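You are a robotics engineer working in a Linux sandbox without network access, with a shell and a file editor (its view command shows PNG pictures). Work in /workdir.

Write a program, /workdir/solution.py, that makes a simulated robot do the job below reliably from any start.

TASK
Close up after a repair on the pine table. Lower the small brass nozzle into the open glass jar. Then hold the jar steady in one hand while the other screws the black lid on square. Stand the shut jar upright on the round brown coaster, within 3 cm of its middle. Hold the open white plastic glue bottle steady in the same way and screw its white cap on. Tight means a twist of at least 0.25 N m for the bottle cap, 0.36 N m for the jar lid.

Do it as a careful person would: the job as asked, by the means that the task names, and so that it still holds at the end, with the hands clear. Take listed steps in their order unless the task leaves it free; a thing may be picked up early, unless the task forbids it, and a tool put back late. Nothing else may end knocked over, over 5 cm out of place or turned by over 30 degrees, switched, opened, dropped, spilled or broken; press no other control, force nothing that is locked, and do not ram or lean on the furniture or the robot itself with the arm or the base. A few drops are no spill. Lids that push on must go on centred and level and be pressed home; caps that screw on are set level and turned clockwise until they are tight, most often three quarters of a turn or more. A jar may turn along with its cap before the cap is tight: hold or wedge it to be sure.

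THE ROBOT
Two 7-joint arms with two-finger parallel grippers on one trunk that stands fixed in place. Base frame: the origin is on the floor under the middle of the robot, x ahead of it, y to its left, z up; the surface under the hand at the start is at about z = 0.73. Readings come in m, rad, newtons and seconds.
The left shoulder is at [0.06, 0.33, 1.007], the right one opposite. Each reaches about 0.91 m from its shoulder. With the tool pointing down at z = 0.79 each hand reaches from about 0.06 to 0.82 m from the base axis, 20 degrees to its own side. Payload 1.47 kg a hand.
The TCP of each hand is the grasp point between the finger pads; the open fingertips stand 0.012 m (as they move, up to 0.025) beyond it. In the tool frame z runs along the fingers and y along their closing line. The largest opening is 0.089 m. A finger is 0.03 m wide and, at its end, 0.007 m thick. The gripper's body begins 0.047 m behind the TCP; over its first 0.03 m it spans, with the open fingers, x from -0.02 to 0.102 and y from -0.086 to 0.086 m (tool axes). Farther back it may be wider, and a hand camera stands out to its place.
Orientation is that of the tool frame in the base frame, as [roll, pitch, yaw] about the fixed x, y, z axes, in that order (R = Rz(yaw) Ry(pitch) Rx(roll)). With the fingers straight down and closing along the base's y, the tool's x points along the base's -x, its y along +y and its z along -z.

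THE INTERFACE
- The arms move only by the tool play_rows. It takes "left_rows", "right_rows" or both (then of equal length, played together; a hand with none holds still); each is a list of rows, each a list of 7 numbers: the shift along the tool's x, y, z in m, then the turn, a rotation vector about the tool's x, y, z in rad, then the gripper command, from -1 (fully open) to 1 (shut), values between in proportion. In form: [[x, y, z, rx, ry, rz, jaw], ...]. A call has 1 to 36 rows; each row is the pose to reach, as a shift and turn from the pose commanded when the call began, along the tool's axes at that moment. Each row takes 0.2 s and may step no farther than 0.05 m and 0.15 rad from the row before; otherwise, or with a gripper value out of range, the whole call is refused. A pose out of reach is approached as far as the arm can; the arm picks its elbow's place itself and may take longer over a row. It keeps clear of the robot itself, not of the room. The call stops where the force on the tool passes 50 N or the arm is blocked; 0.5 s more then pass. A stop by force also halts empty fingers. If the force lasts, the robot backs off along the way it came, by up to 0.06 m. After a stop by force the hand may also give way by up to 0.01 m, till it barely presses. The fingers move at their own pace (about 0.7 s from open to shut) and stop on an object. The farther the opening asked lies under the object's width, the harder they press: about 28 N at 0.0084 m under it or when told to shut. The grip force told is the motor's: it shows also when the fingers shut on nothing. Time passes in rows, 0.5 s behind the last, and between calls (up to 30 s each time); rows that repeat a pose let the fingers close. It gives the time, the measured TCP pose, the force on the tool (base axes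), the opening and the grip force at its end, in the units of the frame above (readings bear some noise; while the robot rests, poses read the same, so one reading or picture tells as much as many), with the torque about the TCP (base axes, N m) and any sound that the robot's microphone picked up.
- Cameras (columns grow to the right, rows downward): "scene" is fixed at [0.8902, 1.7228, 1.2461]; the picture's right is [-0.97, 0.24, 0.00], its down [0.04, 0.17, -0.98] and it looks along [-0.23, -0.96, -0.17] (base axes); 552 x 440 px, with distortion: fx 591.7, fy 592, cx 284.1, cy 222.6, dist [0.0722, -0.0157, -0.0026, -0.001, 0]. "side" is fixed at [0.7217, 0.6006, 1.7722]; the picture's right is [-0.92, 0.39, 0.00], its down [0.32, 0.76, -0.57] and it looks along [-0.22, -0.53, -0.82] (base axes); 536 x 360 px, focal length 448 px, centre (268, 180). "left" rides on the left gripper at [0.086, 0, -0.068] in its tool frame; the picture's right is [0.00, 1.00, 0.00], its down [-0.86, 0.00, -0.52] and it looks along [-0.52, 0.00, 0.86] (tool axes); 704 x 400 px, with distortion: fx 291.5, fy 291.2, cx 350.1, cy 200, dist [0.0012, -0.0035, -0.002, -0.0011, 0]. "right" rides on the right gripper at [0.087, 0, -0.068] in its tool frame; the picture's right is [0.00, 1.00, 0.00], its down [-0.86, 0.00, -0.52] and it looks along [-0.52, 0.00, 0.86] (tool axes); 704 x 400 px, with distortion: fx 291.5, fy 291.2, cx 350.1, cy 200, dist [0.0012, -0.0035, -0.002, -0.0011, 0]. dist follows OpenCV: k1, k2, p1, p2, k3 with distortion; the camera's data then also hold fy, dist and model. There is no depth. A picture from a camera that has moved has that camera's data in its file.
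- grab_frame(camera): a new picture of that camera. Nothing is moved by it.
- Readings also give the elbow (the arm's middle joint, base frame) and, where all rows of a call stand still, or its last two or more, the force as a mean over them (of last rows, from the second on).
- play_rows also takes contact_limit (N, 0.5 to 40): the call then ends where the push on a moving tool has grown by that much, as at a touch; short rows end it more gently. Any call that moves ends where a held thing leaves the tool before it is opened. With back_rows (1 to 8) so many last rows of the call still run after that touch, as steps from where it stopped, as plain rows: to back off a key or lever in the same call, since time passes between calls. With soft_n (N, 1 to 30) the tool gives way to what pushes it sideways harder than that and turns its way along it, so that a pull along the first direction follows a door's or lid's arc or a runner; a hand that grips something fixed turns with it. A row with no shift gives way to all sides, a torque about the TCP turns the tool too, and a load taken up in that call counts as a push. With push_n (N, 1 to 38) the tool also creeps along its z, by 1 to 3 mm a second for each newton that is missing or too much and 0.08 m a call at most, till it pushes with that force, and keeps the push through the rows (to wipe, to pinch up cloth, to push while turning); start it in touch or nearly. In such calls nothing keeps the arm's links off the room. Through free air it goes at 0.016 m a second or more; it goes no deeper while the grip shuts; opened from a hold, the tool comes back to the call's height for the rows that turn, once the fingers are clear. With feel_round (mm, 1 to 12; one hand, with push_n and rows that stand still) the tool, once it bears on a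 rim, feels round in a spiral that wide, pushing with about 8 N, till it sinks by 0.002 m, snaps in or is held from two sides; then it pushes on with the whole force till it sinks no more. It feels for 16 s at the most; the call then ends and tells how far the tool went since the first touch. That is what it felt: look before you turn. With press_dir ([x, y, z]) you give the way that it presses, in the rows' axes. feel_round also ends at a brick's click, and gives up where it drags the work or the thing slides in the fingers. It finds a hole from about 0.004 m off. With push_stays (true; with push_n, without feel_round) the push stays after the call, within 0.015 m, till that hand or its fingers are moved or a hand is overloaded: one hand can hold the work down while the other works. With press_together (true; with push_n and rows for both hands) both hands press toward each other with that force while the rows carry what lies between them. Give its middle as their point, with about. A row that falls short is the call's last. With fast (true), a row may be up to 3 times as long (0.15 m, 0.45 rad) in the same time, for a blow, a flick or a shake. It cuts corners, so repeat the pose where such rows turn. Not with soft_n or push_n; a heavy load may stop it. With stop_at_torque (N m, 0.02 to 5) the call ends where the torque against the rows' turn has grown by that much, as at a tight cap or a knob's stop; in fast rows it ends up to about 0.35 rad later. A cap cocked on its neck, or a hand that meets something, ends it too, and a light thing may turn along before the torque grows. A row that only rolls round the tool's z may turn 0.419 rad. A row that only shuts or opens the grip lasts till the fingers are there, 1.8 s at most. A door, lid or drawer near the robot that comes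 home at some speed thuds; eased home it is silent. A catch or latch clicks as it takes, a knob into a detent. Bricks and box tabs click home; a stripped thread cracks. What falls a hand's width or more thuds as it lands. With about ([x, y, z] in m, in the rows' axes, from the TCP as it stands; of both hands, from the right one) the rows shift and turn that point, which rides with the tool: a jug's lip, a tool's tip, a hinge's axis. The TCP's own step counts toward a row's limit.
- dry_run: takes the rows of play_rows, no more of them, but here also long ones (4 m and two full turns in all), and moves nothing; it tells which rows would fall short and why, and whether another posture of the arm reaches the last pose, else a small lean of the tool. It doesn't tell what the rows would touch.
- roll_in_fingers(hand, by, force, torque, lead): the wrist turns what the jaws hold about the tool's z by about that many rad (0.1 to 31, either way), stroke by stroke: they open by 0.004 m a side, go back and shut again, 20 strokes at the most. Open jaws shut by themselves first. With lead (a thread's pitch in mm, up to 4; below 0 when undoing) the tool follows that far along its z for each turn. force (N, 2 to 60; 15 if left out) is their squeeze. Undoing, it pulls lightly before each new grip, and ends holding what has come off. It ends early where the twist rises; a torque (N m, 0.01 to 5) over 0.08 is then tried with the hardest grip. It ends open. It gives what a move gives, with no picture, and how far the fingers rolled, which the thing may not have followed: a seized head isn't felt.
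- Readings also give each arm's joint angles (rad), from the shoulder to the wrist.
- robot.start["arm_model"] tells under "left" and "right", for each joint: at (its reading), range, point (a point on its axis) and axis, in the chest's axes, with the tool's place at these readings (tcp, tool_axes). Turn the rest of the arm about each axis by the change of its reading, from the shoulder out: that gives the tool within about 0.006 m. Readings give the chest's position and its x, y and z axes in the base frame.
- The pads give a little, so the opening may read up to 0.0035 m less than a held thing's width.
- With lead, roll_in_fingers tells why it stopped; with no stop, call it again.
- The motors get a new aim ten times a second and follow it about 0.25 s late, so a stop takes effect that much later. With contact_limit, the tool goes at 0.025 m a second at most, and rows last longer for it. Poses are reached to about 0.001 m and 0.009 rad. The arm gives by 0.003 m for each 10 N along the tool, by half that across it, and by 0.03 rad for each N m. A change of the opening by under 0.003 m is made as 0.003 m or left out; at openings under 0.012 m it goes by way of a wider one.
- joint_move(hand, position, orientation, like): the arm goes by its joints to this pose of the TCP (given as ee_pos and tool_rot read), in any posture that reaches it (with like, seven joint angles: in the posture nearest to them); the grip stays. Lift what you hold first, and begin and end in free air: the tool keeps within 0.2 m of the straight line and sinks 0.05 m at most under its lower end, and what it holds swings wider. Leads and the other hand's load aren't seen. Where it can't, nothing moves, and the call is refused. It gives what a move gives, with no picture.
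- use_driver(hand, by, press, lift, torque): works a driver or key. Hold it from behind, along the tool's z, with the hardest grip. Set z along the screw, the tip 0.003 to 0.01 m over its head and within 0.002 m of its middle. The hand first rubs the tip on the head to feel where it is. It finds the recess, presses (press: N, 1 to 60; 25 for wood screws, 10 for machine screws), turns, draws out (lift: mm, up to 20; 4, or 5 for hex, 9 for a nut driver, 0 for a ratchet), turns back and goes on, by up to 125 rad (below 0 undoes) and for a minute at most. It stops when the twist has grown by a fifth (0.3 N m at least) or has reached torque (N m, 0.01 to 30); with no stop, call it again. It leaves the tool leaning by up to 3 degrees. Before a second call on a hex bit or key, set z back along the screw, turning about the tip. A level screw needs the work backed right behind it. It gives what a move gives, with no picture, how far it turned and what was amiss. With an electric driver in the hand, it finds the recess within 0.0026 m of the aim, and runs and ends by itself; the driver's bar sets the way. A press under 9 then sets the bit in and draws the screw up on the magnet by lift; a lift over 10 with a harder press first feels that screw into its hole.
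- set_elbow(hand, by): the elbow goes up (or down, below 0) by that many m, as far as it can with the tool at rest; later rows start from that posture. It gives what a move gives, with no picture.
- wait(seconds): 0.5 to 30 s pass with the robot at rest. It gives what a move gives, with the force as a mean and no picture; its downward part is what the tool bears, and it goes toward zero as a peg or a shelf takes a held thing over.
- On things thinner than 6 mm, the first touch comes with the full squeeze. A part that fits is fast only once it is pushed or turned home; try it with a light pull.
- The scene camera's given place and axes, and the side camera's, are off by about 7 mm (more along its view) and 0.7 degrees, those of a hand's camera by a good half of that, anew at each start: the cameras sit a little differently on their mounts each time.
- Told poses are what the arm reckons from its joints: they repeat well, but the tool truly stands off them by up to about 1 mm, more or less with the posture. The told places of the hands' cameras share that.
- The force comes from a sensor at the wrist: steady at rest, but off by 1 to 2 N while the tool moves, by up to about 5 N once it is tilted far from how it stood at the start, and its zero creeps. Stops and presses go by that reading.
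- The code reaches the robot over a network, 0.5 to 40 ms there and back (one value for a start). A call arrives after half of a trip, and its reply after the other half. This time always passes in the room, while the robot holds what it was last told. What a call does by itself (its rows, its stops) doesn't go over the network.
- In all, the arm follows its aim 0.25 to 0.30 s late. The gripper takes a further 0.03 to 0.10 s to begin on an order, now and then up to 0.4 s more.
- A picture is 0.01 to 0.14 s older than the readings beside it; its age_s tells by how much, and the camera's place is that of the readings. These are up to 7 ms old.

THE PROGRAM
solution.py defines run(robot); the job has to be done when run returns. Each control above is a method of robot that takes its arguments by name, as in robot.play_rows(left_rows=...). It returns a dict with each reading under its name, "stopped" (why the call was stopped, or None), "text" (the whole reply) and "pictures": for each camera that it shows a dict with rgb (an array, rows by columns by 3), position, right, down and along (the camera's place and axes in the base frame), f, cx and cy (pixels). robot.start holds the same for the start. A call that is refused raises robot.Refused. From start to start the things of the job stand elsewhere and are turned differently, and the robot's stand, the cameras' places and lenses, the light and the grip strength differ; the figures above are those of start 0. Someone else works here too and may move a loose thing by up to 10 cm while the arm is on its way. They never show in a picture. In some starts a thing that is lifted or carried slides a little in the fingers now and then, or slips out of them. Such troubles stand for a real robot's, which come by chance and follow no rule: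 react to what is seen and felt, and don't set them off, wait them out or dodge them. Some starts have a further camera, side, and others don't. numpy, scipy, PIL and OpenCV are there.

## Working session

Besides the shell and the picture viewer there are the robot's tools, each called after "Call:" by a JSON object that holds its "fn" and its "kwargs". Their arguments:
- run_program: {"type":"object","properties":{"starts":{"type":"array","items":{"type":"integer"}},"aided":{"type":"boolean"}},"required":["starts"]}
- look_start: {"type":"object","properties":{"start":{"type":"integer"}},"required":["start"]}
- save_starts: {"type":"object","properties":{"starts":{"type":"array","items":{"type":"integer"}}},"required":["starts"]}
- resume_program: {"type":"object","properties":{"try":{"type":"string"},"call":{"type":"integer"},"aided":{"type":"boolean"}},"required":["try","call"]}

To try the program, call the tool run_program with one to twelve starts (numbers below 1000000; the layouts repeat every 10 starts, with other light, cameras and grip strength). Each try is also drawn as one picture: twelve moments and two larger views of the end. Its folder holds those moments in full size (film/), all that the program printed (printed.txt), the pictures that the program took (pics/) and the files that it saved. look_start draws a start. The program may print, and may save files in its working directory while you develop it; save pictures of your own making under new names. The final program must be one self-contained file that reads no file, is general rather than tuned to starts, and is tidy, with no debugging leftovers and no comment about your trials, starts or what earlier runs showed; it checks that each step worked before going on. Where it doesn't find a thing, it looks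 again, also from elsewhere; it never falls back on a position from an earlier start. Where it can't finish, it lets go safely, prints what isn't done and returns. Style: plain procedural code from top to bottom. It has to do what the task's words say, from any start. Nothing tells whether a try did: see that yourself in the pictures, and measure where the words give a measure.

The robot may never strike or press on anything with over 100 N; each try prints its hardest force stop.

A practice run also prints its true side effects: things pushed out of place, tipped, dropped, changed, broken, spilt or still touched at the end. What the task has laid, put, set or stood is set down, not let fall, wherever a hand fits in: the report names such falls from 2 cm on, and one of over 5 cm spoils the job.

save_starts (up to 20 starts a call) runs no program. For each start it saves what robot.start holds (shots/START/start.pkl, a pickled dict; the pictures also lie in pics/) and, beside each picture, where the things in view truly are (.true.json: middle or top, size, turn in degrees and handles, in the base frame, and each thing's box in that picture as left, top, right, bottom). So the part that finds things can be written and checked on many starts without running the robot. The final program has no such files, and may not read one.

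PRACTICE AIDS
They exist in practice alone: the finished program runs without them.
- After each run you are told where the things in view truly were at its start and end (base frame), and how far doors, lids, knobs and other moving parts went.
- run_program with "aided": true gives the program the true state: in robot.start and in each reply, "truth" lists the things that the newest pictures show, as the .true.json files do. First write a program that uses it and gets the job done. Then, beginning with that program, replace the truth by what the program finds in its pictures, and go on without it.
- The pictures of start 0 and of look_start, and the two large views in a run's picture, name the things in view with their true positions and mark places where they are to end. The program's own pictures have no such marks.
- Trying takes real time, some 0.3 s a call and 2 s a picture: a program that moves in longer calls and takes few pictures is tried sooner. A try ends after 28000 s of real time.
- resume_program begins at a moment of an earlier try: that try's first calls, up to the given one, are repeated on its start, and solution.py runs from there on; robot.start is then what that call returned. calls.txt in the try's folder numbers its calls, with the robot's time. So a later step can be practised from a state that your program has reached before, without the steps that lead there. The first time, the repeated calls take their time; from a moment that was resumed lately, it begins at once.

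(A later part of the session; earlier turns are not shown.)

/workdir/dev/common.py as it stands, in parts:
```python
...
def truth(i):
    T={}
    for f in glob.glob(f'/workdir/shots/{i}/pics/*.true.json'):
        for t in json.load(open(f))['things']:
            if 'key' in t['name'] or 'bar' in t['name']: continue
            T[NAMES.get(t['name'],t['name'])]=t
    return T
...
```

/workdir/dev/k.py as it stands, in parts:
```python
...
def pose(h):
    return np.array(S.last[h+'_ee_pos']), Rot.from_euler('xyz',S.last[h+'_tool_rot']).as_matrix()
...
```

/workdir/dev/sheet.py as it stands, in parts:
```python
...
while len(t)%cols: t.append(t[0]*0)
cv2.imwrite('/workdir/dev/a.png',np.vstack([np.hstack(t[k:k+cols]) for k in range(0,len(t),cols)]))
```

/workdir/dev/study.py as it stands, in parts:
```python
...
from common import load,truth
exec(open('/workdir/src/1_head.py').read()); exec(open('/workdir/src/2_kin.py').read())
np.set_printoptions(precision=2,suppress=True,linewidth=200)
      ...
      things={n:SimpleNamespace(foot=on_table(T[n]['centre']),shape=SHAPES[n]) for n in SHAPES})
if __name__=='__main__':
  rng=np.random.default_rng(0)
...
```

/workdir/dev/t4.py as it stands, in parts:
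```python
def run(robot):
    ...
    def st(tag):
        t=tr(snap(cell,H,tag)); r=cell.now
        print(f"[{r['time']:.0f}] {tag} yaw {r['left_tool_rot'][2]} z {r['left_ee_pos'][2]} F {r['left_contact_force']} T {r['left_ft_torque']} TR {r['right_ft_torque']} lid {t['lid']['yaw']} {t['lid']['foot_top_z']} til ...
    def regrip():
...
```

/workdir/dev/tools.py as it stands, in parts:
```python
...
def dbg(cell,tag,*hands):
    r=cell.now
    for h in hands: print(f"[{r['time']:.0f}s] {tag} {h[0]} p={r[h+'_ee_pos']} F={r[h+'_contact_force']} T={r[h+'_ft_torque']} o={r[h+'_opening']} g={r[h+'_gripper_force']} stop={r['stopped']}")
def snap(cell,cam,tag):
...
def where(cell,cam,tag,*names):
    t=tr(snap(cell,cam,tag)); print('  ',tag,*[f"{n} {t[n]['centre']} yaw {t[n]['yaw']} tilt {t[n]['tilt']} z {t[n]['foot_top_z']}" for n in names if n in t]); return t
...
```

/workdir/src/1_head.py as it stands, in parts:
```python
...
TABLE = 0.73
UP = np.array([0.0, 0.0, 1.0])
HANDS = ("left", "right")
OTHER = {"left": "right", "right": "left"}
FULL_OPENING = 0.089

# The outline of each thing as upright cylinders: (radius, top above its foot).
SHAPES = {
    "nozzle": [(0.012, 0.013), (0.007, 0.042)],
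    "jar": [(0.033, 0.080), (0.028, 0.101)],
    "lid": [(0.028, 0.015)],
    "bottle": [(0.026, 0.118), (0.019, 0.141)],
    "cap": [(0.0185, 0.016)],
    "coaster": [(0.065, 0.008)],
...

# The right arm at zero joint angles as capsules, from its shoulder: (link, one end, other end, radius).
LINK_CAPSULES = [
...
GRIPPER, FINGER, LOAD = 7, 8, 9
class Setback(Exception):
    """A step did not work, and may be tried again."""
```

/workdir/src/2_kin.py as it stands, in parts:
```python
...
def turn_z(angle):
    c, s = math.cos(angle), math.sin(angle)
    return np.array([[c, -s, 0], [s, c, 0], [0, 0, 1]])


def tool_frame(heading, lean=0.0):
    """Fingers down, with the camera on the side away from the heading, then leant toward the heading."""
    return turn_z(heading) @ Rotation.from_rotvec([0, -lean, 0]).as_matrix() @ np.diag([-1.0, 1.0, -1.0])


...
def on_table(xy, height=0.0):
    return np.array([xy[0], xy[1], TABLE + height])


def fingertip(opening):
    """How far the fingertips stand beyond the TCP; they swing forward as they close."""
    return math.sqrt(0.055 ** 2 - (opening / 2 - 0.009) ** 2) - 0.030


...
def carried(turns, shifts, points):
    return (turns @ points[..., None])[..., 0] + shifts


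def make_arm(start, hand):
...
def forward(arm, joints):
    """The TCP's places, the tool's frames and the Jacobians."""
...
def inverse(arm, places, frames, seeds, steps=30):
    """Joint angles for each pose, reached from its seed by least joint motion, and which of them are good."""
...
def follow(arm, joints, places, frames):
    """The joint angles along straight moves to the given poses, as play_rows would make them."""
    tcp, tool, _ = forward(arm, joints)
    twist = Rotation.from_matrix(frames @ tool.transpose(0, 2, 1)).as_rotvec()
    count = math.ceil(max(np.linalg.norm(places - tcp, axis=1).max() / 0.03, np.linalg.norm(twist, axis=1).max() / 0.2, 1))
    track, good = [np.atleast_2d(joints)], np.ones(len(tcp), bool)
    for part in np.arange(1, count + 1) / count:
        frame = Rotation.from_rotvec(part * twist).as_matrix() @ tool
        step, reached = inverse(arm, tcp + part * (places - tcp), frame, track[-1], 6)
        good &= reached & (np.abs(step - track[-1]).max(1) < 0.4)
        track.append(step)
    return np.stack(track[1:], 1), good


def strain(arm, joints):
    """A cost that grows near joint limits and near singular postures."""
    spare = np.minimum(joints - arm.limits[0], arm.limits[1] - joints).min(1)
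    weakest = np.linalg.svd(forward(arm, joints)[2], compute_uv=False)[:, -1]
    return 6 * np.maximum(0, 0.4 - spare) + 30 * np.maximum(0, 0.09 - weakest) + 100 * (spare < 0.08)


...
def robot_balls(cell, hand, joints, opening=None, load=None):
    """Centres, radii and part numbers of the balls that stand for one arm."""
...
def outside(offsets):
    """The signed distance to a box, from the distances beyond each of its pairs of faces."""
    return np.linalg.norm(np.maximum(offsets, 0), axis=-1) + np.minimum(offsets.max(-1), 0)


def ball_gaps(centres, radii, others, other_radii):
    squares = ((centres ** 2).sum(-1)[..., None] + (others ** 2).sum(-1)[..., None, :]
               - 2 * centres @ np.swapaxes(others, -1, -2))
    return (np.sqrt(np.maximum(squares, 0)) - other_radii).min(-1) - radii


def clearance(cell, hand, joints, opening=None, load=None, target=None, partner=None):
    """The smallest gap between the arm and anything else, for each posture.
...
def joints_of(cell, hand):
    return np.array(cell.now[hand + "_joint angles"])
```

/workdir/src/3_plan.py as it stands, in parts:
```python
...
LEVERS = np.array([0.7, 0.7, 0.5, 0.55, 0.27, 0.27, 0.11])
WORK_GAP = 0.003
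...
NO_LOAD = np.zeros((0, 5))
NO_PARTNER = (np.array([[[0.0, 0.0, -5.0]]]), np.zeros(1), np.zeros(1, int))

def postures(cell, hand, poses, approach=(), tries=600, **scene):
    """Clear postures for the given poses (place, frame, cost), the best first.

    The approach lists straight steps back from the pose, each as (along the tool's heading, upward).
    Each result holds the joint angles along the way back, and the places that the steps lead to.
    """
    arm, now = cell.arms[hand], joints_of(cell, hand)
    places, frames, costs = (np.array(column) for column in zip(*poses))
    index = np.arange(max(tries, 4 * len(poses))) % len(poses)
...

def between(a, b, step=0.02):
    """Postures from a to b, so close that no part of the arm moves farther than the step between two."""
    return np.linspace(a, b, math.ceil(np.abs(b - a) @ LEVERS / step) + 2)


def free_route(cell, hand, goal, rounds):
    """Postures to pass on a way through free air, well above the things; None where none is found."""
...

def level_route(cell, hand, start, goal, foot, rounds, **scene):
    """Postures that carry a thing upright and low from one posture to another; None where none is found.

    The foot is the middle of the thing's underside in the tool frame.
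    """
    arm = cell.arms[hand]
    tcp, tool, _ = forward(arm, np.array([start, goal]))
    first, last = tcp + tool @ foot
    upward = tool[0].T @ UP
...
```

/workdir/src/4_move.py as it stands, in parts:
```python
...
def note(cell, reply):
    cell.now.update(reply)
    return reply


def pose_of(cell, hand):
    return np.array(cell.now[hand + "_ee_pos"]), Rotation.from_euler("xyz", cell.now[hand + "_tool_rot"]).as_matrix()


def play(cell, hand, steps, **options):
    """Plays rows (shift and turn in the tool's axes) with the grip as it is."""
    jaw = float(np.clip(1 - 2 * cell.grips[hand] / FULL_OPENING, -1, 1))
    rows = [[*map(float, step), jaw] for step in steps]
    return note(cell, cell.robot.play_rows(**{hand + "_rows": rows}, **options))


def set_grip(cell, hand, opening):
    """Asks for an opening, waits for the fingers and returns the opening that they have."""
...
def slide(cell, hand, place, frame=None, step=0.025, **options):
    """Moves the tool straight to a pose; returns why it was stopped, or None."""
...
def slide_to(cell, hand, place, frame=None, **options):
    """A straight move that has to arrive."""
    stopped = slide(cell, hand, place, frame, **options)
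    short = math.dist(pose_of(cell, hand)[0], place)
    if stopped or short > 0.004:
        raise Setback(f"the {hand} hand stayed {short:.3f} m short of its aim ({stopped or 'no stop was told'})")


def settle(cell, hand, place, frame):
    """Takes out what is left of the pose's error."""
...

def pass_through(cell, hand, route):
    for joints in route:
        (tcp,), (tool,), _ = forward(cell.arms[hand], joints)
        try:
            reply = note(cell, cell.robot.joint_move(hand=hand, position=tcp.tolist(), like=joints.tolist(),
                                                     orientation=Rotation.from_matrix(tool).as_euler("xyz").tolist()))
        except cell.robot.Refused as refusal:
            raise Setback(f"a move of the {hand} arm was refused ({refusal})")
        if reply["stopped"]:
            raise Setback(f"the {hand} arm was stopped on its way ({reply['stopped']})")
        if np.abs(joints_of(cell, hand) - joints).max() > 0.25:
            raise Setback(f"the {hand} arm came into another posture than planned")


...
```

```bash
cd /workdir; python - <<'EOF'
p='src/1_head.py'; s=open(p).read()
s=s.replace('''FULL_OPENING = 0.089
''','''FULL_OPENING = 0.089
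HEADINGS = np.radians(np.arange(0, 360, 15))
''')
s=s.replace('''# The right arm at zero''','''# How wide each thing is where it is gripped, and how high the fingertips stay when it is taken from above.
WIDTHS = {"nozzle": 0.014, "jar": 0.066, "lid": 0.056, "bottle": 0.052, "cap": 0.037}
PINCH_HEIGHTS = {"nozzle": 0.020, "lid": 0.002, "cap": 0.002}
# For each vessel: its closure, the heights of its rim, of its thread's start and of the hands that may hold it,
# the twist that is asked for and the twist that is aimed at (N m).
VESSELS = {
    "jar": SimpleNamespace(closure="lid", rim=0.098, seat=0.089, holds=(0.059,), asked=0.36, twist=0.48),
    "bottle": SimpleNamespace(closure="cap", rim=0.138, seat=0.129, holds=(0.062, 0.080), asked=0.25, twist=0.35),
}

# The right arm at zero''')
open(p,'w').write(s)

p='src/3_plan.py'; s=open(p).read()
a=s.index('def postures'); b=s.index('def between')
s=s[:a]+'''def postures(cell, hand, poses, approach=(), like=None, tries=600, **scene):
    """Clear postures for the given poses (place, frame, cost), the best first; those like the given one are favoured.

    The approach lists straight steps back from the pose, each as (against the fingers' direction, upward).
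    Each option holds the places and the joint angles at the pose and after each of these steps.
    """
    arm, like = cell.arms[hand], joints_of(cell, hand) if like is None else like
    places, frames, costs = (np.array(column) for column in zip(*poses))
    index = np.arange(max(tries, 5 * len(poses))) % len(poses)
    seeds = np.where(cell.random.random((len(index), 1)) < 0.3, like + cell.random.normal(0, 0.6, (len(index), 7)),
                     0.8 * cell.random.uniform(*arm.limits, (len(index), 7)))
    seeds[:len(poses)] = like
    joints, good = inverse(arm, places[index], frames[index], np.clip(seeds, *arm.limits))
    good &= strain(arm, joints) < 50
    if not good.any():
        return []
    joints, index = joints[good, None], index[good]
    stops, gaps = places[index, None], clearance(cell, hand, joints[:, 0], **scene)
    for back, rise in approach:
        if gaps.max() <= WORK_GAP:
            return []
        joints, index, stops, gaps = (column[gaps > WORK_GAP] for column in (joints, index, stops, gaps))
        goal = stops[:, -1] - back * frames[index, :, 2] * (1, 1, 0) + rise * UP
        track, good = follow(arm, joints[:, -1], goal, frames[index])
        gaps = np.minimum(gaps, clearance(cell, hand, track.reshape(-1, 7), **scene).reshape(len(track), -1).min(1))
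        gaps[~good[:, -1] | (strain(arm, track[:, -1]) > 50)] = 0
        joints, stops = np.concatenate([joints, track[:, -1:]], 1), np.concatenate([stops, goal[:, None]], 1)
    total = (costs[index] + (strain(arm, joints[:, 0]) + strain(arm, joints[:, -1])) / 2
             + 150 * np.maximum(0, 0.018 - gaps) + swing(joints[:, -1], like) / 2)
    options = []
    for k in np.argsort(total):
        if gaps[k] > WORK_GAP and all(o.index != index[k] or swing(o.joints[0], joints[k, 0]) > 0.3 for o in options):
            options.append(SimpleNamespace(hand=hand, index=index[k], frame=frames[index[k]], stops=stops[k],
                                           joints=joints[k], cost=total[k]))
    return options


def swing(a, b):
    """How far two postures lie apart."""
    return np.linalg.norm((a - b) * LEVERS ** 0.5, axis=-1)


def without(cell, name):
    """The cell as it would be with a thing taken off the table."""
    return SimpleNamespace(**{**vars(cell), "things": {key: thing for key, thing in cell.things.items() if key != name}})


def footing(cell, places):
    """How far inside the table's edges, and away from the laptop, these places lie."""
    inside, beside = (outside(np.abs((places - middle) @ axes)[..., :2] - half[:2])
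                      for middle, axes, half in (cell.room.table, cell.room.laptop))
    return np.minimum(-inside, beside)


'''+s[b:]
a=s.index('def level_route')
s=s[:a]+'''def carry_route(cell, hand, start, goal, load, rounds):
    """Postures that carry a load over the bare table without tipping it more than need be; None where none is found."""
    arm, middle = cell.arms[hand], load[:, :3].mean(0)
    tcp, tool, _ = forward(arm, np.array([start, goal]))
    first, last = tcp + tool @ middle
    upward = tool.transpose(0, 2, 1) @ UP
    corners = (first + last) / 2 + np.linspace(0, 0.2, 400)[:, None] * cell.random.normal(0, 1, (400, 3))
    corners[:, 2] = max(first[2], last[2])
    ways = np.concatenate([np.linspace(first, corners, 15, axis=1), np.linspace(corners, last, 15, axis=1)], 1)
    lengths = np.linalg.norm(np.diff(ways, axis=1), axis=2).sum(1)
    ranked = corners[np.argsort(lengths + 30 * np.maximum(0, 0.06 - footing(cell, ways)).mean(1))]
    for count in range(rounds):
        corner = ranked[cell.random.integers(1 + 3 * count)]
        legs = np.array([math.dist(first, corner), math.dist(corner, last)]) + 1e-6
        pieces = math.ceil(max(legs.sum() / 0.1, np.abs(goal - start).max() / 0.4, 1))
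        part = np.linspace(0, 1, pieces + 1)[:, None]
        places = np.hstack([np.interp(part, [0, legs[0] / legs.sum(), 1], axis) for axis in zip(first, corner, last)])
        seeds = start + part * (goal - start) + np.sin(math.pi * part) * cell.random.normal(0, 0.06 * min(count, 6), 7)
        frames = forward(arm, seeds)[1]
        tipped = carried(frames, 0, upward[0] + part * (upward[1] - upward[0]))
        axes = np.cross(tipped, UP)
        sines = np.linalg.norm(axes, axis=1, keepdims=True) + 1e-9
        frames = Rotation.from_rotvec(axes / sines * np.arctan2(sines, tipped[:, 2:])).as_matrix() @ frames
        stops, good = inverse(arm, places - frames @ middle, frames, np.clip(seeds, *arm.limits), 12)
        if not good.all() or np.abs(np.diff(stops, axis=0)).max() > 0.7 or strain(arm, stops[1:]).max() > 50:
            continue
        path = np.concatenate([between(a, b) for a, b in zip(stops, stops[1:])])
        tcp, tool, _ = forward(arm, path)
        gaps = clearance(cell, hand, path, load=load, opening=cell.widths[hand])
        level = (tool @ upward[0] @ UP).min() > min(math.cos(0.1), upward[0] @ upward[1] - 0.1 * (upward[0] @ upward[1] < 0.99))
        sag = min(first[2], last[2]) - (tcp + tool @ middle)[:, 2].min()
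        if level and sag < 0.01 and gaps.min() > min(0.012, gaps[0], gaps[-1]) - 0.002:
            return list(stops[1:])
    return None
'''
s=s.replace("def carry_route(cell, hand, start, goal, load, rounds):","def carry_route(cell, hand, start, goal, load, opening, rounds):").replace("opening=cell.widths[hand])","opening=opening)")
s=s.replace("""        level = (tool @ upward[0] @ UP).min() > min(math.cos(0.1), upward[0] @ upward[1] - 0.1 * (upward[0] @ upward[1] < 0.99))
""","""        tilts = np.arccos(np.clip(tool @ upward[0] @ UP, -1, 1))
""").replace("if level and sag < 0.01","if tilts.max() < tilts[-1] + 0.1 and sag < 0.01")
open(p,'w').write(s)

p='src/2_kin.py'; s=open(p).read()
s=s.replace('''    """The joint angles along straight moves to the given poses, as play_rows would make them."""''','''    """The joint angles along straight moves to the given poses, as play_rows would make them, and how far each goes well."""''')
s=s.replace('''    track, good = [np.atleast_2d(joints)], np.ones(len(tcp), bool)
''','''    track, good = [np.atleast_2d(joints)], [np.ones(len(tcp), bool)]
''').replace('''        good &= reached & (np.abs(step - track[-1]).max(1) < 0.4)
''','''        good.append(good[-1] & reached & (np.abs(step - track[-1]).max(1) < 0.4))
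''').replace("return np.stack(track[1:], 1), good","return np.stack(track[1:], 1), np.stack(good[1:], 1)")
open(p,'w').write(s)

p='src/4_move.py'; s=open(p).read()
a=s.index('def pass_through')
s=s[:a]+'''def touch_down(cell, hand, place, frame, beyond=0.0):
    """Goes down to a place, or so far beyond, unless the tool touches first; returns how far above the place it ends."""
    above = pose_of(cell, hand)[0][2] - place[2]
    for _ in range(4):
        before = above
        stopped = above > 0.015 and slide(cell, hand, place + 0.01 * UP, frame, step=0.005, contact_limit=5)
        stopped = stopped or slide(cell, hand, place - beyond * UP, frame, step=0.002, contact_limit=4)
        above = pose_of(cell, hand)[0][2] - place[2]
        if not stopped or above < 0.002 or before - above < 0.0015:
            break
    return above


def lift_clear(cell, hand):
    """Takes a low hand straight up, or up and toward its shoulder where that leaves more room."""
    arm, (here, tool) = cell.arms[hand], pose_of(cell, hand)
    if here[2] < TABLE + 0.135 or target_near(cell, here):
        inward = (arm.points[0] - here) * (1, 1, 0) / np.linalg.norm((arm.points[0] - here)[:2])
        goals = on_table(here, max(0.19, here[2] - TABLE + 0.03)) + np.array([0, 0.02, -0.02, 0.05])[:, None] * inward
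        track, good = follow(arm, np.tile(joints_of(cell, hand), (4, 1)), goals, np.tile(tool, (4, 1, 1)))
        gaps = clearance(cell, hand, track.reshape(-1, 7)).reshape(4, -1)
        slide(cell, hand, goals[np.argmax(np.minimum(gaps, 0.003).mean(1) + good[:, -1] - 1e-4 * np.arange(4))],
              contact_limit=15)


def pass_through(cell, hand, route):
    for joints in route:
        (tcp,), (tool,), _ = forward(cell.arms[hand], joints)
        try:
            reply = note(cell, cell.robot.joint_move(hand=hand, position=tcp.tolist(), like=joints.tolist(),
                                                     orientation=Rotation.from_matrix(tool).as_euler("xyz").tolist()))
        except cell.robot.Refused as refusal:
            raise Setback(f"a move of the {hand} arm was refused ({refusal})")
        check_load(cell, hand)
        if reply["stopped"]:
            raise Setback(f"the {hand} arm was stopped on its way ({reply['stopped']})")
        if np.abs(joints_of(cell, hand) - joints).max() > 0.25:
            raise Setback(f"the {hand} arm came into another posture than planned")


def travel(cell, options):
    """Goes to the outer end of the best option that has a route, and returns that option."""
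    if not options:
        raise Setback("no clear posture was found")
    hand = options[0].hand
    for option in options[:3] if cell.held[hand] else []:
        route = carry_route(cell, hand, joints_of(cell, hand), option.joints[-1], cell.loads[hand],
                            cell.now[hand + "_opening"], 12)
        if route:
            pass_through(cell, hand, route)
            return option
    lift_clear(cell, hand)
    for rounds, count in ((0, 1), (40, 4), (250, 3)):
        for option in options[:count]:
            route = free_route(cell, hand, option.joints[-1], rounds)
            if route:
                pass_through(cell, hand, route)
                return option
    raise Setback(f"no clear way was found for the {hand} arm")


def park(cell, hand):
    """Takes the hand out of the other's way, up on its own side."""
    side = 1 if hand == "left" else -1
    if cell.parked[hand] is not None and np.abs(cell.parked[hand] - joints_of(cell, hand)).max() < 0.02:
        return
    poses = [(on_table((x, side * y), 0.31), tool_frame(heading), 8 * (0.45 - y) + 5 * (x - 0.3))
             for x in (0.3, 0.38) for y in (0.45, 0.38, 0.31, 0.24) for heading in HEADINGS[::3]]
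    travel(cell, postures(cell, hand, poses, tries=300))
    cell.parked[hand] = joints_of(cell, hand)
'''
s=s.replace("    if here[2] < TABLE + 0.135 or target_near(cell, here):","    if here[2] < TABLE + 0.135 or clearance(cell, hand, joints_of(cell, hand))[0] < 0:")
s=s.replace('''def play(cell, hand, steps, **options):''','''def check_load(cell, hand):
    name = cell.held[hand]
    if name and (cell.now[hand + "_opening"] < WIDTHS[name] / 2 or "left the tool" in (cell.now["stopped"] or "")):
        cell.held[hand], cell.loads[hand] = None, NO_LOAD
        raise Setback(f"the {name} slipped out of the {hand} hand")


def play(cell, hand, steps, **options):''')
s=s.replace('''    return note(cell, cell.robot.play_rows(**{hand + "_rows": rows}, **options))
''','''    reply = note(cell, cell.robot.play_rows(**{hand + "_rows": rows}, **options))
    check_load(cell, hand)
    return reply
''')
open(p,'w').write(s)
EOF
cat > src/6_handle.py <<'EOF'


# ---------------------------------------------------------------- taking and placing

FROM_ABOVE = [(0, 0.05), (0, 0.09)]
FROM_BESIDE = [(0, 0.04), (0.04, 0.05)]
SIDE_LEAN = math.radians(-85)


def wide(name):
    """The opening with which the fingers go round a thing."""
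    return min(FULL_OPENING, WIDTHS[name] + 0.022)


def pinch(name, foot, frame):
    """Where the TCP goes to take a small thing; a leaning finger takes it with its lower corner."""
    slope = frame[2, 0]
    tip = foot + (PINCH_HEIGHTS[name] + 0.004 * abs(slope)) * UP + 0.012 * np.clip(4 * slope, -1, 1) * frame[:, 0]
    return tip - fingertip(WIDTHS[name]) * frame[:, 2]


def clasp(foot, height, frame):
    """Where the TCP goes to take a vessel from the side."""
    return foot + height * UP - 0.008 * frame[:, 2]


def load_of(thing, place, frame):
    """A thing as balls in the frame of the tool that takes it from this pose."""
    balls, bottom = [], 0.0
    for radius, top in thing.shape:
        size = min(radius, (top - bottom) / 2, 0.012)
        for height in np.linspace(bottom + size, top - size, math.ceil((top - bottom) / 0.022)):
            for heading in HEADINGS[::3]:
                centre = thing.foot + turn_z(heading) @ (radius - size, 0, height)
                balls.append([*(centre - place) @ frame, size, LOAD])
        bottom = top
    return np.array(balls)


def hands_for(place):
    return HANDS if place[1] > 0.08 else HANDS[::-1]


def free_spots(cell, near, busy=NO_PARTNER):
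    """A few places on the bare table with room for a hand, as (foot, cost); busy is an arm to stay away from."""
    x, y = np.meshgrid(np.arange(0.28, 0.62, 0.02), np.arange(-0.44, 0.45, 0.02))
    spots = np.stack([x.ravel(), y.ravel(), np.full(x.size, TABLE)], 1)
    room = np.minimum(footing(cell, spots) + 0.06, ball_gaps(spots + 0.1 * UP, 0, busy[0][0], busy[1]))
    for middle, axes, half in cell.room.boxes:
        room = np.minimum(room, outside(np.abs((spots + 0.1 * UP - middle) @ axes) - half))
    for thing in cell.things.values():
        room = np.minimum(room, np.linalg.norm(spots - thing.foot, axis=1) - thing.shape[0][0])
    costs = 5 * np.linalg.norm((spots - near)[:, :2], axis=1) + 60 * np.maximum(0, 0.13 - room)
    chosen = []
    for k in np.argsort(costs):
        if len(chosen) < 4 and all(math.dist(spots[k], foot) > 0.05 for foot, _ in chosen):
            chosen.append((spots[k], costs[k]))
    return chosen


def come_down(cell, name, option):
    """Goes in along the approach and looks at each stop; False where things are not where the plan had them."""
    planned = {key: thing.foot for key, thing in cell.things.items()}
    stops = option.stops
    for k in range(len(stops) - 1, 0, -1):
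        if k < len(stops) - 1 and touch_down(cell, option.hand, option.stops[k], option.frame) > 0.004:
            raise Setback(f"the {option.hand} hand met something on its way down to the {name}")
        look_at(cell, option.hand, name)
        if any(math.dist(cell.things[key].foot, foot) > 0.007 for key, foot in planned.items()):
            slide(cell, option.hand, option.stops[-1], option.frame)
            return False
        option.stops = stops + cell.things[name].foot - planned[name]
    return True


def reach(cell, name, planner, *arguments):
    """Brings a hand to the last stop before a thing, planning anew while that is found elsewhere.

    Returns the option that was taken, or None where the planner has none.
    """
    for _ in range(5):
        options = planner(cell, name, *arguments)
        if not options:
            return None
        option = travel(cell, options)
        if not cell.held[option.hand]:
            set_grip(cell, option.hand, wide(name))
        if come_down(cell, name, option):
            settle(cell, option.hand, option.stops[1], option.frame)
            return option
    raise Setback(f"the {name} was found somewhere else at every look")


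def grasp(cell, name, option):
    if touch_down(cell, option.hand, option.stops[0], option.frame) > 0.003:
        raise Setback(f"the {option.hand} hand met something on its way round the {name}")
    settle(cell, option.hand, option.stops[0], option.frame)
    squeeze(cell, option.hand, name)


def squeeze(cell, hand, name):
    width = set_grip(cell, hand, 0.0)
    if abs(width - WIDTHS[name]) > 0.004:
        raise Setback(f"the {hand} hand shut to {width:.3f} m, which is not the {name}'s width")


def take(cell, name, option):
    grasp(cell, name, option)
    cell.held[option.hand] = name
    cell.loads[option.hand] = load_of(cell.things.pop(name), option.stops[0], option.frame)
    slide_to(cell, option.hand, option.stops[1], option.frame)


def let_go(cell, hand, opening):
    cell.held[hand], cell.loads[hand] = None, NO_LOAD
    return set_grip(cell, hand, opening)


def back_out(cell, option):
    for stop in option.stops[1:]:
        slide_to(cell, option.hand, stop, option.frame)


def carry_options(cell, name, goals, onto):
    """A way to take a thing and stand it at one of the goals (foot, cost), as an option with its route and place."""
    thing, rest = cell.things[name], without(cell, name)
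    leans = (-85, -65, -45) if name in VESSELS else (0, -20, 20, -35, 35, -50)
    approach = FROM_BESIDE if name in VESSELS else FROM_ABOVE
    for hand in hands_for(goals[0][0] if onto else thing.foot):
        park(cell, OTHER[hand])
        for lean in np.radians(leans):
            frames = [tool_frame(heading, lean) for heading in HEADINGS]
            place = (clasp(thing.foot, VESSELS[name].holds[0], frames[0]) if name in VESSELS
                     else pinch(name, thing.foot, frames[0]))
            offset, load = (place - thing.foot) @ frames[0], load_of(thing, place, frames[0])
            picks = postures(cell, hand, [(thing.foot + frame @ offset, frame, 0) for frame in frames], approach,
                             tries=1200, opening=wide(name), target=name)
            poses = [(foot + frame @ offset, frame, cost) for foot, cost in goals for frame in frames]
            places = picks and postures(rest, hand, poses, approach[:1] + [(0, 0.07)], picks[0].joints[0], tries=2000,
                                        opening=WIDTHS[name] + 0.012, load=load, target=onto or name)
            pairs = [(a.cost + b.cost + 2 * swing(a.joints[1], b.joints[1]), a, b) for a in picks for b in places]
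            for _, pick, put in sorted(pairs, key=lambda pair: pair[0])[:12]:
                pick.route = carry_route(rest, hand, pick.joints[1], put.joints[1], load, WIDTHS[name], 10)
                if pick.route:
                    pick.put, pick.goal = put, goals[put.index // len(frames)][0]
                    return [pick]
    return []


def carry(cell, name, goals, onto=None):
    """Takes a thing, stands it at one of the goals and looks that it stands there."""
    thing = cell.things[name]
    pick = reach(cell, name, carry_options, goals, onto)
    if pick is None:
        raise Setback(f"no way was found to carry the {name}")
    take(cell, name, pick)
    pass_through(cell, pick.hand, pick.route)
    settle(cell, pick.hand, pick.put.stops[1], pick.put.frame)
    if not -0.011 < touch_down(cell, pick.hand, pick.put.stops[0], pick.put.frame, 0.013) < 0.02:
        raise Setback(f"the {name} did not touch down where it should")
    let_go(cell, pick.hand, WIDTHS[name] + 0.012)
    cell.things[name], thing.foot = thing, pick.goal
    back_out(cell, pick.put)
    return pick.hand
EOF
cat > src/7_task.py <<'EOF'


# ---------------------------------------------------------------- the nozzle

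NOZZLE_DEPTH = 0.040


def pick_options(cell, name, hand, like, **scene):
    """Ways to take a small thing from straight above."""
    foot = cell.things[name].foot
    poses = [(pinch(name, foot, tool_frame(heading)), tool_frame(heading), 0) for heading in HEADINGS]
    return postures(cell, hand, poses, FROM_ABOVE, like, opening=wide(name), target=name, **scene)


def mouth_options(cell, name, hand, like=None):
    """Ways to put shut fingers down into the jar."""
    tips = cell.things[name].foot + (VESSELS[name].rim - NOZZLE_DEPTH) * UP
    poses = [(tips + fingertip(WIDTHS["nozzle"]) * UP, tool_frame(heading), 0) for heading in HEADINGS]
    approach = [(0, NOZZLE_DEPTH + PINCH_HEIGHTS["nozzle"] + 0.02), (0, 0.04)]
    return postures(cell, hand, poses, approach, like, opening=0.025, target=name)


def nozzle_options(cell, name):
    for hand in hands_for((cell.things[name].foot + cell.things["jar"].foot) / 2):
        park(cell, OTHER[hand])
        mouths = mouth_options(without(cell, name), "jar", hand)
        picks = mouths and pick_options(cell, name, hand, mouths[0].joints[-1])
        if picks:
            return picks
    return []


def lower_nozzle(cell):
    pick = reach(cell, "nozzle", nozzle_options)
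    if pick is None:
        carry(cell, "nozzle", free_spots(without(cell, "nozzle"), cell.things["jar"].foot))
        pick = reach(cell, "nozzle", nozzle_options)
    if pick is None:
        raise Setback("the nozzle cannot be taken from above")
    take(cell, "nozzle", pick)
    mouth = reach(cell, "jar", mouth_options, pick.hand)
    if mouth is None:
        raise Setback("the jar's mouth cannot be reached")
    above = touch_down(cell, pick.hand, mouth.stops[0], mouth.frame)
    if above > NOZZLE_DEPTH:
        raise Setback("the nozzle did not go into the jar's mouth")
    if above > 0.002:
        slide(cell, pick.hand, pose_of(cell, pick.hand)[0] + 0.003 * UP, mouth.frame)
    let_go(cell, pick.hand, WIDTHS["nozzle"] + 0.01)
    back_out(cell, mouth)
    cell.loose.remove("nozzle")


# ---------------------------------------------------------------- screwing

def turn_options(cell, name, hand, like, **scene):
    """Ways to screw a closure onto a vessel from above, each with the longest clockwise stroke that is clear."""
    arm, vessel = cell.arms[hand], VESSELS[name]
    seat = cell.things[name].foot + vessel.seat * UP
    poses = [(pinch(vessel.closure, seat, tool_frame(heading)), tool_frame(heading), 0) for heading in HEADINGS]
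    scene.update(opening=WIDTHS[vessel.closure] + 0.01, target=name)
    options = postures(cell, hand, poses, [(0, 0.015), (0, 0.06)], like, **scene)[:40]
    if not options:
        return []
    joints, places, frames = (np.array(column) for column in zip(*((o.joints[0], o.stops[0], o.frame) for o in options)))
    track, good = follow(arm, joints, places, turn_z(-LONGEST_STROKE) @ frames)
    flat = track.reshape(-1, 7)
    clear = (clearance(cell, hand, flat, **scene) > WORK_GAP + 0.002) & (strain(arm, flat) < 1.6)
    strokes = LONGEST_STROKE * np.cumprod(good & clear.reshape(good.shape), axis=1).mean(1)
    for option, stroke in zip(options, strokes):
        option.stroke, option.cost = stroke, option.cost + 5 / max(stroke, 0.1)
    return sorted((option for option in options if option.stroke > 0.5), key=lambda option: option.cost)


LONGEST_STROKE = 2.1


def hold_options(cell, name):
    """Ways to hold a vessel from the side that leave the other hand room to fetch the closure and to screw it on."""
    vessel, foot = VESSELS[name], cell.things[name].foot
    for hand in HANDS:
        park(cell, hand)
    frames = [tool_frame(heading, SIDE_LEAN) for heading in HEADINGS]
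    poses = [(clasp(foot, height, frame), frame, 0) for height in vessel.holds for frame in frames]
    holds = [hold for hand in HANDS for hold in postures(cell, hand, poses, FROM_BESIDE, tries=1500,
                                                         opening=wide(name), target=name)]
    options = []
    for hold in sorted(holds, key=lambda hold: hold.cost)[:30]:
        other, partner = OTHER[hold.hand], robot_balls(cell, hold.hand, hold.joints[0], WIDTHS[name])
        turns = turn_options(without(cell, vessel.closure), name, other, None, partner=partner)
        if not turns:
            continue
        hold.turn, hold.partner, hold.cost = turns[0], partner, hold.cost + turns[0].cost
        if vessel.closure in cell.things:
            picks = pick_options(cell, vessel.closure, other, hold.turn.joints[-1], partner=partner)
            if not picks:
                continue
            hold.cost += picks[0].cost
        options.append(hold)
        if len(options) == 4:
            break
    best = min(options, key=lambda hold: hold.cost, default=None)
    return sorted((hold for hold in options if hold.hand == best.hand), key=lambda hold: hold.cost)


def make_room(cell, name):
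    """Puts a vessel's closure where it is in neither hand's way, or else stands the vessel somewhere more open."""
    closure = VESSELS[name].closure
    rest = without(cell, closure)
    holds = hold_options(rest, name) if closure in cell.things else []
    if holds:
        side = (0, 0.1 if holds[0].hand == "right" else -0.1, 0)
        carry(cell, closure, free_spots(rest, cell.things[name].foot + side, holds[0].partner))
    else:
        carry(cell, name, free_spots(without(cell, name), np.array([0.42, 0.0, TABLE])))


def set_on(cell, name, turn):
    """Lowers the closure over the neck, feeling for it where it lands on the rim."""
    hand, vessel = turn.hand, VESSELS[name]
    above = touch_down(cell, hand, turn.stops[0], turn.frame, 0.004)
    if above > 0.004:
        play(cell, hand, np.zeros((3, 6)), push_n=6, feel_round=5)
        above = pose_of(cell, hand)[0][2] - turn.stops[0][2]
    if above > 0.006:
        raise Setback(f"the {vessel.closure} stayed {above:.3f} m above its seat")
    turn.stops[:, :2] = pose_of(cell, hand)[0][:2]


def regrip(cell, closure, turn):
    """Opens, goes back to the start of the stroke and grips again; returns the twist read with open fingers."""
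    let_go(cell, turn.hand, WIDTHS[closure] + 0.01)
    here, tool = pose_of(cell, turn.hand)
    angle = Rotation.from_matrix(tool.T @ turn.frame).as_rotvec()
    count = math.ceil(max(np.linalg.norm(angle) / 0.14, 1))
    change = np.concatenate([(turn.stops[0] - here) @ tool, angle])
    if play(cell, turn.hand, np.arange(1, count + 1)[:, None] / count * change)["stopped"]:
        raise Setback(f"the {turn.hand} hand was stopped as it turned back")
    settle(cell, turn.hand, turn.stops[0], turn.frame)
    zero = cell.now[turn.hand + "_ft_torque"][2]
    squeeze(cell, turn.hand, closure)
    return zero


def screw(cell, name, turn):
    """Turns the closure clockwise stroke by stroke, and in small steps once it resists, until it is tight."""
    hand, vessel = turn.hand, VESSELS[name]
    total, done, careful = 0.0, turn.stroke, 0
    while total < 16:
        if done > turn.stroke - 0.08:
            zero, done = regrip(cell, vessel.closure, turn), 0.0
        angle = 0.05 if careful else turn.stroke - done
        rows = [(0, 0, 0, 0, 0, part * angle) for part in np.linspace(0, 1, math.ceil(angle / 0.12) + 1)[1:]]
        reply = play(cell, hand, rows + rows[-1:]) if careful else play(cell, hand, rows, push_n=4, stop_at_torque=0.14)
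        turned = Rotation.from_matrix(turn.frame.T @ pose_of(cell, hand)[1]).as_rotvec()[2] - done
        total, twist = total + turned, reply[hand + "_ft_torque"][2] - zero
        done = done + turned if reply["stopped"] or turned > angle - 0.1 else turn.stroke
        careful = 4 if reply["stopped"] or twist > 0.12 else max(0, careful - 1)
        if twist > vessel.twist:
            return total
    raise Setback(f"the {vessel.closure} did not get tight")


def close_up(cell, name):
    closure = VESSELS[name].closure
    for _ in range(3):
        hold = reach(cell, name, hold_options)
        if hold:
            break
        make_room(cell, name)
    else:
        raise Setback(f"no way was found to hold the {name} and screw")
    grasp(cell, name, hold)
    hand, like = OTHER[hold.hand], hold.turn.joints[-1]
    if closure in cell.things:
        pick = reach(cell, closure, pick_options, hand, like)
        if pick is None:
            raise Setback(f"the {closure} cannot be taken from above")
        take(cell, closure, pick)
    turn = reach(cell, name, turn_options, hand, like)
    if turn is None:
        raise Setback(f"the {name}'s neck cannot be reached")
    if cell.held[hand]:
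        set_on(cell, name, turn)
        cell.loose.remove(closure)
        cell.things[name].shape = SHAPES["shut " + name]
    screw(cell, name, turn)
    let_go(cell, hand, WIDTHS[closure] + 0.01)
    back_out(cell, turn)
    park(cell, hand)
    let_go(cell, hold.hand, wide(name))
    back_out(cell, hold)


# ---------------------------------------------------------------- the coaster

def stand_on_coaster(cell):
    middle = cell.things["coaster"].foot + 0.008 * UP
    goals = [(middle, 0)] + [(middle + turn_z(heading) @ (0.012, 0, 0), 1.5) for heading in HEADINGS[::4]]
    carry(cell, "jar", goals, "coaster")
EOF
cat > src/8_run.py <<'EOF'


# ---------------------------------------------------------------- the job

def run(robot):
    cell = SimpleNamespace(robot=robot, now=dict(robot.start), random=np.random.default_rng(1), things={},
                           arms={hand: make_arm(robot.start, hand) for hand in HANDS},
                           grips=dict.fromkeys(HANDS, FULL_OPENING), loads=dict.fromkeys(HANDS, NO_LOAD),
                           held=dict.fromkeys(HANDS), parked=dict.fromkeys(HANDS),
                           loose=["jar", "bottle", "lid", "cap", "nozzle", "coaster"])
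    find_room(cell)
    survey(cell)
    lower_nozzle(cell)
    close_up(cell, "jar")
    stand_on_coaster(cell)
    close_up(cell, "bottle")
    for hand in HANDS:
        park(cell, hand)
EOF
python - <<'EOF'
p='/workdir/src/1_head.py'; s=open(p).read()
s=s.replace('''    "lid": [''','''    "shut jar": [(0.033, 0.080), (0.029, 0.104)],
    "lid": [''').replace('''    "cap": [''','''    "shut bottle": [(0.026, 0.118), (0.019, 0.145)],
    "cap": [''')
open(p,'w').write(s)
EOF
```

```text
(no output)
```

```bash
cd /workdir; cat > dev/mock.py <<'EOF'
"""Kinematic mock: python dev/mock.py first last [jitter]"""
import sys,time,glob,traceback; sys.path.insert(0,'/workdir/dev')
from common import load,truth
for f in sorted(glob.glob('/workdir/src/[1-8]*.py')): exec(compile(open(f).read(),f,'exec'))
exec(compile(open('/workdir/dev/mockeyes.py').read(),'mockeyes','exec'))
np.set_printoptions(precision=3,suppress=True,linewidth=200)
LAP={0:(.705,-.037),1:(.655,-.037),2:(.655,-.037),3:(.605,-.087),4:(.655,-.037),5:(.605,-.037),6:(.655,-.037),7:(.705,-.037),8:(.655,-.037),9:(.705,-.087)}
class Mock:
    class Refused(Exception): pass
    def __init__(s,i,jitter):
        s.start=load(i%20); s.lap=LAP[i%10]; T={**truth(i%10),**truth(i%10+10)}
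        s.feet={n:on_table(T[n]['centre']) for n in ('jar','bottle','lid','cap','nozzle','coaster')}
        s.room=make_room_model(np.array([s.lap[0]-0.055,s.lap[1]+0.02]),0,np.array(s.lap),0)
        rng=np.random.default_rng(i); s.moved=None
        for n in rng.permutation(list(s.feet))[:jitter]:
            for _ in range(200):
                a=rng.uniform(0,6.3); p=s.feet[n]+rng.uniform(.05,.1)*np.array([math.cos(a),math.sin(a),0])
                if footing(s,p)>SHAPES[n][0][0]+0.005 and all(math.dist(p,f)>SHAPES[n][0][0]+SHAPES[m][0][0]+0.02 for m,f in s.feet.items() if m!=n): s.feet[n]=p; s.moved=(s.moved or [])+[(str(n),p[:2])]; break
        s.arms={h:make_arm(s.start,h) for h in HANDS}; s.q={h:np.array(s.start[h+'_joint angles']) for h in HANDS}
        s.open={h:0.0888 for h in HANDS}; s.grab={h:None for h in HANDS}; s.t=0; s.calls=0; s.pics=0; s.turned={'lid':0,'cap':0}; s.tz={h:0 for h in HANDS}; s.log=[]
    def pose(s,h):
        (p,),(R,),_=forward(s.arms[h],s.q[h]); return p,R
    def reply(s,stopped=None):
        s.calls+=1; r=dict(stopped=stopped,time=s.t)
        for h in HANDS:
            p,R=s.pose(h); r.update({h+'_ee_pos':p.tolist(),h+'_tool_rot':Rotation.from_matrix(R).as_euler('xyz').tolist(),h+'_joint angles':s.q[h].tolist(),h+'_opening':s.open[h],
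              h+'_gripper_force':28 if s.grab[h] else 0,h+'_ft_torque':[0,0,s.tz[h]],h+'_contact_force':[0,0,0]})
        return r
    def carry(s,h):
        if s.grab[h]:
            n,off=s.grab[h]; p,R=s.pose(h); new=p+R@off
            if n=='jar':
                for m in ('lid','nozzle'):
                    if math.dist(s.feet[m][:2],s.feet[n][:2])<0.01: s.feet[m]=s.feet[m]+new-s.feet[n]
            s.feet[n]=new
    def floor(s,n):
        f=s.feet[n]; d=lambda m: math.dist(f[:2],s.feet[m][:2])
        if n=='jar' and d('coaster')<0.05: return TABLE+0.008
        if n=='lid' and d('jar')<0.01: return TABLE+0.089
        if n=='cap' and d('bottle')<0.01: return TABLE+0.129
        return TABLE
    def joint_move(s,hand,position,orientation,like):
        q,ok=inverse(s.arms[hand],np.array(position),Rotation.from_euler('xyz',orientation).as_matrix(),np.array(like))
        s.t+=1+np.abs(q[0]-s.q[hand]).max(); s.q[hand]=q[0]; s.carry(hand); return s.reply()
    def play_rows(s,left_rows=None,right_rows=None,contact_limit=None,stop_at_torque=None,push_n=None,feel_round=None):
        h='left' if left_rows else 'right'; rows=np.array(left_rows or right_rows); p,R=s.pose(h); stopped=None
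        d=np.diff(np.vstack([np.zeros(7),rows]),axis=0)
        assert len(rows)<=36 and np.linalg.norm(d[:,:3],axis=1).max()<=0.05 and np.linalg.norm(d[:,3:6],axis=1).max()<=0.15,rows
        s.t+=0.5+max(0.2*len(rows),np.linalg.norm(rows[-1,:3])/0.025 if contact_limit else 0)
        w=(1-rows[-1,6])/2*0.089; row=rows[-1].copy()
        if s.grab[h] and w>s.open[h]:
            n=s.grab[h][0]; s.grab[h]=None; s.tz[h]=0
            if s.feet[n][2]-s.floor(n)>0.003 and n!='nozzle': s.log.append(f'{n} fell')
            s.feet[n][2]=s.floor(n)
        if not s.grab[h]:
            if w<s.open[h]:
                for n in ('lid','cap','nozzle','jar','bottle'):
                    tip=p+R[:,2]*0.01; f=s.feet[n]
                    if math.dist(tip[:2],f[:2])<0.025 and f[2]<tip[2]<f[2]+SHAPES[n][-1][1]+0.022 and w<WIDTHS[n]<s.open[h]: s.grab[h]=(n,(f-p)@R); w=WIDTHS[n]; break
            s.open[h]=w
        if s.grab[h] and s.grab[h][0] in s.turned and row[5]>0.01 and s.floor(s.grab[h][0])>TABLE:
            n=s.grab[h][0]
            if stop_at_torque and s.turned[n]+row[5]>4.6: row[5]=max(0.02,4.6-s.turned[n]); stopped='torque'
            s.turned[n]+=row[5]; s.tz[h]=max(0.04,1.4*(s.turned[n]-4.45))
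        goal=p+R@row[:3]
        if s.grab[h] and goal[2]<p[2]:
            n=s.grab[h][0]; sink=s.floor(n)-(s.feet[n][2]+goal[2]-p[2])
            if sink>0: goal[2]+=sink; stopped='contact' if contact_limit else None
        track,good=follow(s.arms[h],s.q[h],goal[None],(R@Rotation.from_rotvec(row[3:6]).as_matrix())[None])
        if not good[0,-1]: s.log.append('follow failed')
        s.q[h]=track[0,-1]; s.carry(h); return s.reply(stopped)
if __name__=='__main__':
    a,b=int(sys.argv[1]),int(sys.argv[2]); jitter=int(sys.argv[3]) if len(sys.argv)>3 else 0
    _carry=carry
    def carry(cell,name,*x,**k):
        cell.robot.log.append('carry '+name); return _carry(cell,name,*x,**k)
    _screw=screw
    def screw(cell,name,turn):
        R=pose_of(cell,OTHER[turn.hand])[1]
        cell.robot.log.append(f'{name}: {turn.hand} screws, stroke {turn.stroke:.2f}, hold heading {math.degrees(math.atan2(R[1,2],R[0,2])):.0f}'); return _screw(cell,name,turn)
    for i in range(a,b+1):
        r=Mock(i,jitter); t=time.time()
        try: run(r); end='end'
        except Setback as e: end='SETBACK '+str(e)+' @'+' '.join(f.name for f in traceback.extract_tb(e.__traceback__)[2:])
        ok=math.dist(r.feet['jar'][:2],r.feet['coaster'][:2])<0.03 and min(r.turned.values())>4.6 and math.dist(r.feet['nozzle'][:2],r.feet['jar'][:2])<0.02
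        print(i,'OK ' if ok else 'BAD',end,f'sim {r.t:.0f}s calls {r.calls} pics {r.pics} cpu {time.time()-t:.0f}s',r.log,r.moved or '',flush=True)
EOF
cat > dev/mockeyes.py <<'EOF'
def make_room_model(table_xy,table_turn,laptop_xy,laptop_turn):
    T,L=turn_z(table_turn),turn_z(laptop_turn); t,l=on_table(table_xy),on_table(laptop_xy); I=np.eye(3)
    laptop=(l,L,np.array([.13,.185,.019]))
    return SimpleNamespace(table=(t,T,np.array([.365,.45,0])),laptop=laptop,boxes=[(t+T@(0,-.45-.014-.5,0),T,np.array([2,.5,2])),(t+T@(.3+.5,0,0),T,np.array([.5,2,2])),laptop,
      (l+L@(.157,0,.135),L@Rotation.from_rotvec([0,0.23,0]).as_matrix(),np.array([.008,.185,.135])),
      (t+T@(.405,.43,0),T,np.array([.2,.25,.45])),
      (np.array([-0.04,0,0.64]),I,np.array([.2,.45,.1])),(np.array([-0.11,0,1.2]),I,np.array([.035,.035,.6]))])
def find_room(cell): cell.room=cell.robot.room
def survey(cell):
    for n in cell.loose:
        if n not in cell.held.values():
            cell.things[n]=SimpleNamespace(foot=cell.robot.feet[n]+cell.random.normal(0,.002,3)*(1,1,0),shape=cell.things[n].shape if n in cell.things else SHAPES[n],axis=UP)
def look_at(cell,hand,name):
    cell.robot.pics+=1; cell.things[name].foot=cell.robot.feet[name].copy()
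EOF
export OMP_NUM_THREADS=1 OPENBLAS_NUM_THREADS=1; (python dev/mock.py 0 4 > /tmp/m1.txt 2>&1 &  python dev/mock.py 5 9 > /tmp/m2.txt 2>&1; wait); cat /tmp/m1.txt /tmp/m2.txt
```

```text
0 BAD SETBACK the right hand shut to 0.014 m, which is not the jar's width @close_up grasp squeeze sim 47s calls 28 pics 6 cpu 17s [] 
1 BAD SETBACK the right hand shut to 0.014 m, which is not the jar's width @close_up grasp squeeze sim 51s calls 30 pics 6 cpu 18s [] 
2 BAD SETBACK the right hand shut to 0.014 m, which is not the jar's width @close_up grasp squeeze sim 52s calls 30 pics 6 cpu 12s [] 
3 BAD SETBACK the left hand shut to 0.014 m, which is not the jar's width @close_up grasp squeeze sim 50s calls 29 pics 6 cpu 12s [] 
4 BAD SETBACK the left hand shut to 0.014 m, which is not the jar's width @close_up grasp squeeze sim 58s calls 33 pics 6 cpu 21s [] 
5 BAD SETBACK the right hand shut to 0.014 m, which is not the jar's width @close_up grasp squeeze sim 52s calls 29 pics 6 cpu 20s [] 
6 BAD SETBACK the right hand shut to 0.014 m, which is not the jar's width @close_up grasp squeeze sim 54s calls 31 pics 6 cpu 16s [] 
7 BAD SETBACK the right hand shut to 0.014 m, which is not the jar's width @close_up grasp squeeze sim 51s calls 29 pics 6 cpu 37s [] 
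8 BAD SETBACK the left hand shut to 0.014 m, which is not the jar's width @close_up grasp squeeze sim 50s calls 29 pics 6 cpu 34s [] 
9 BAD SETBACK the right hand shut to 0.014 m, which is not the jar's width @close_up grasp squeeze sim 55s calls 30 pics 6 cpu 31s [] 
```

```bash
cd /workdir; sed -i "s/for n in ('lid','cap','nozzle','jar','bottle'):/for n in (('jar','bottle') if abs(R[2,2])<0.8 and p[2]>TABLE+0.05 else ())+('lid','cap','nozzle'):/" dev/mock.py
export OMP_NUM_THREADS=1 OPENBLAS_NUM_THREADS=1; (python dev/mock.py 0 4 > /tmp/m1.txt 2>&1 &  python dev/mock.py 5 9 > /tmp/m2.txt 2>&1; wait); cat /tmp/m1.txt /tmp/m2.txt
```

```text
0 OK  end sim 238s calls 138 pics 18 cpu 37s ['jar: left screws, stroke 1.91, hold heading 120', 'carry jar', 'bottle: left screws, stroke 2.10, hold heading 15'] 
1 OK  end sim 253s calls 147 pics 18 cpu 49s ['jar: left screws, stroke 1.34, hold heading 135', 'carry jar', 'bottle: left screws, stroke 2.10, hold heading 15'] 
2 BAD SETBACK no clear way was found for the right arm @stand_on_coaster carry carry reach travel sim 121s calls 67 pics 10 cpu 16s ['jar: left screws, stroke 1.91, hold heading -15', 'carry jar'] 
3 OK  end sim 235s calls 136 pics 18 cpu 28s ['jar: right screws, stroke 1.72, hold heading -120', 'carry jar', 'bottle: right screws, stroke 2.10, hold heading -105'] 
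4 OK  end sim 249s calls 144 pics 18 cpu 61s ['jar: right screws, stroke 1.91, hold heading -105', 'carry jar', 'bottle: left screws, stroke 2.10, hold heading 30'] 
5 OK  end sim 245s calls 136 pics 18 cpu 52s ['jar: left screws, stroke 1.91, hold heading 0', 'carry jar', 'bottle: left screws, stroke 2.10, hold heading 105'] 
6 OK  end sim 237s calls 137 pics 18 cpu 39s ['jar: left screws, stroke 1.91, hold heading -30', 'carry jar', 'bottle: left screws, stroke 2.10, hold heading 120'] 
7 OK  end sim 298s calls 172 pics 22 cpu 104s ['jar: left screws, stroke 1.91, hold heading -60', 'carry jar', 'carry cap', 'carry cap', 'bottle: left screws, stroke 2.10, hold heading 15'] 
8 OK  end sim 243s calls 138 pics 18 cpu 67s ['jar: right screws, stroke 1.91, hold heading -105', 'carry jar', 'bottle: left screws, stroke 2.10, hold heading 135'] 
9 OK  end sim 261s calls 145 pics 18 cpu 58s ['jar: left screws, stroke 1.34, hold heading -150', 'carry jar', 'bottle: left screws, stroke 2.10, hold heading 0'] 
```

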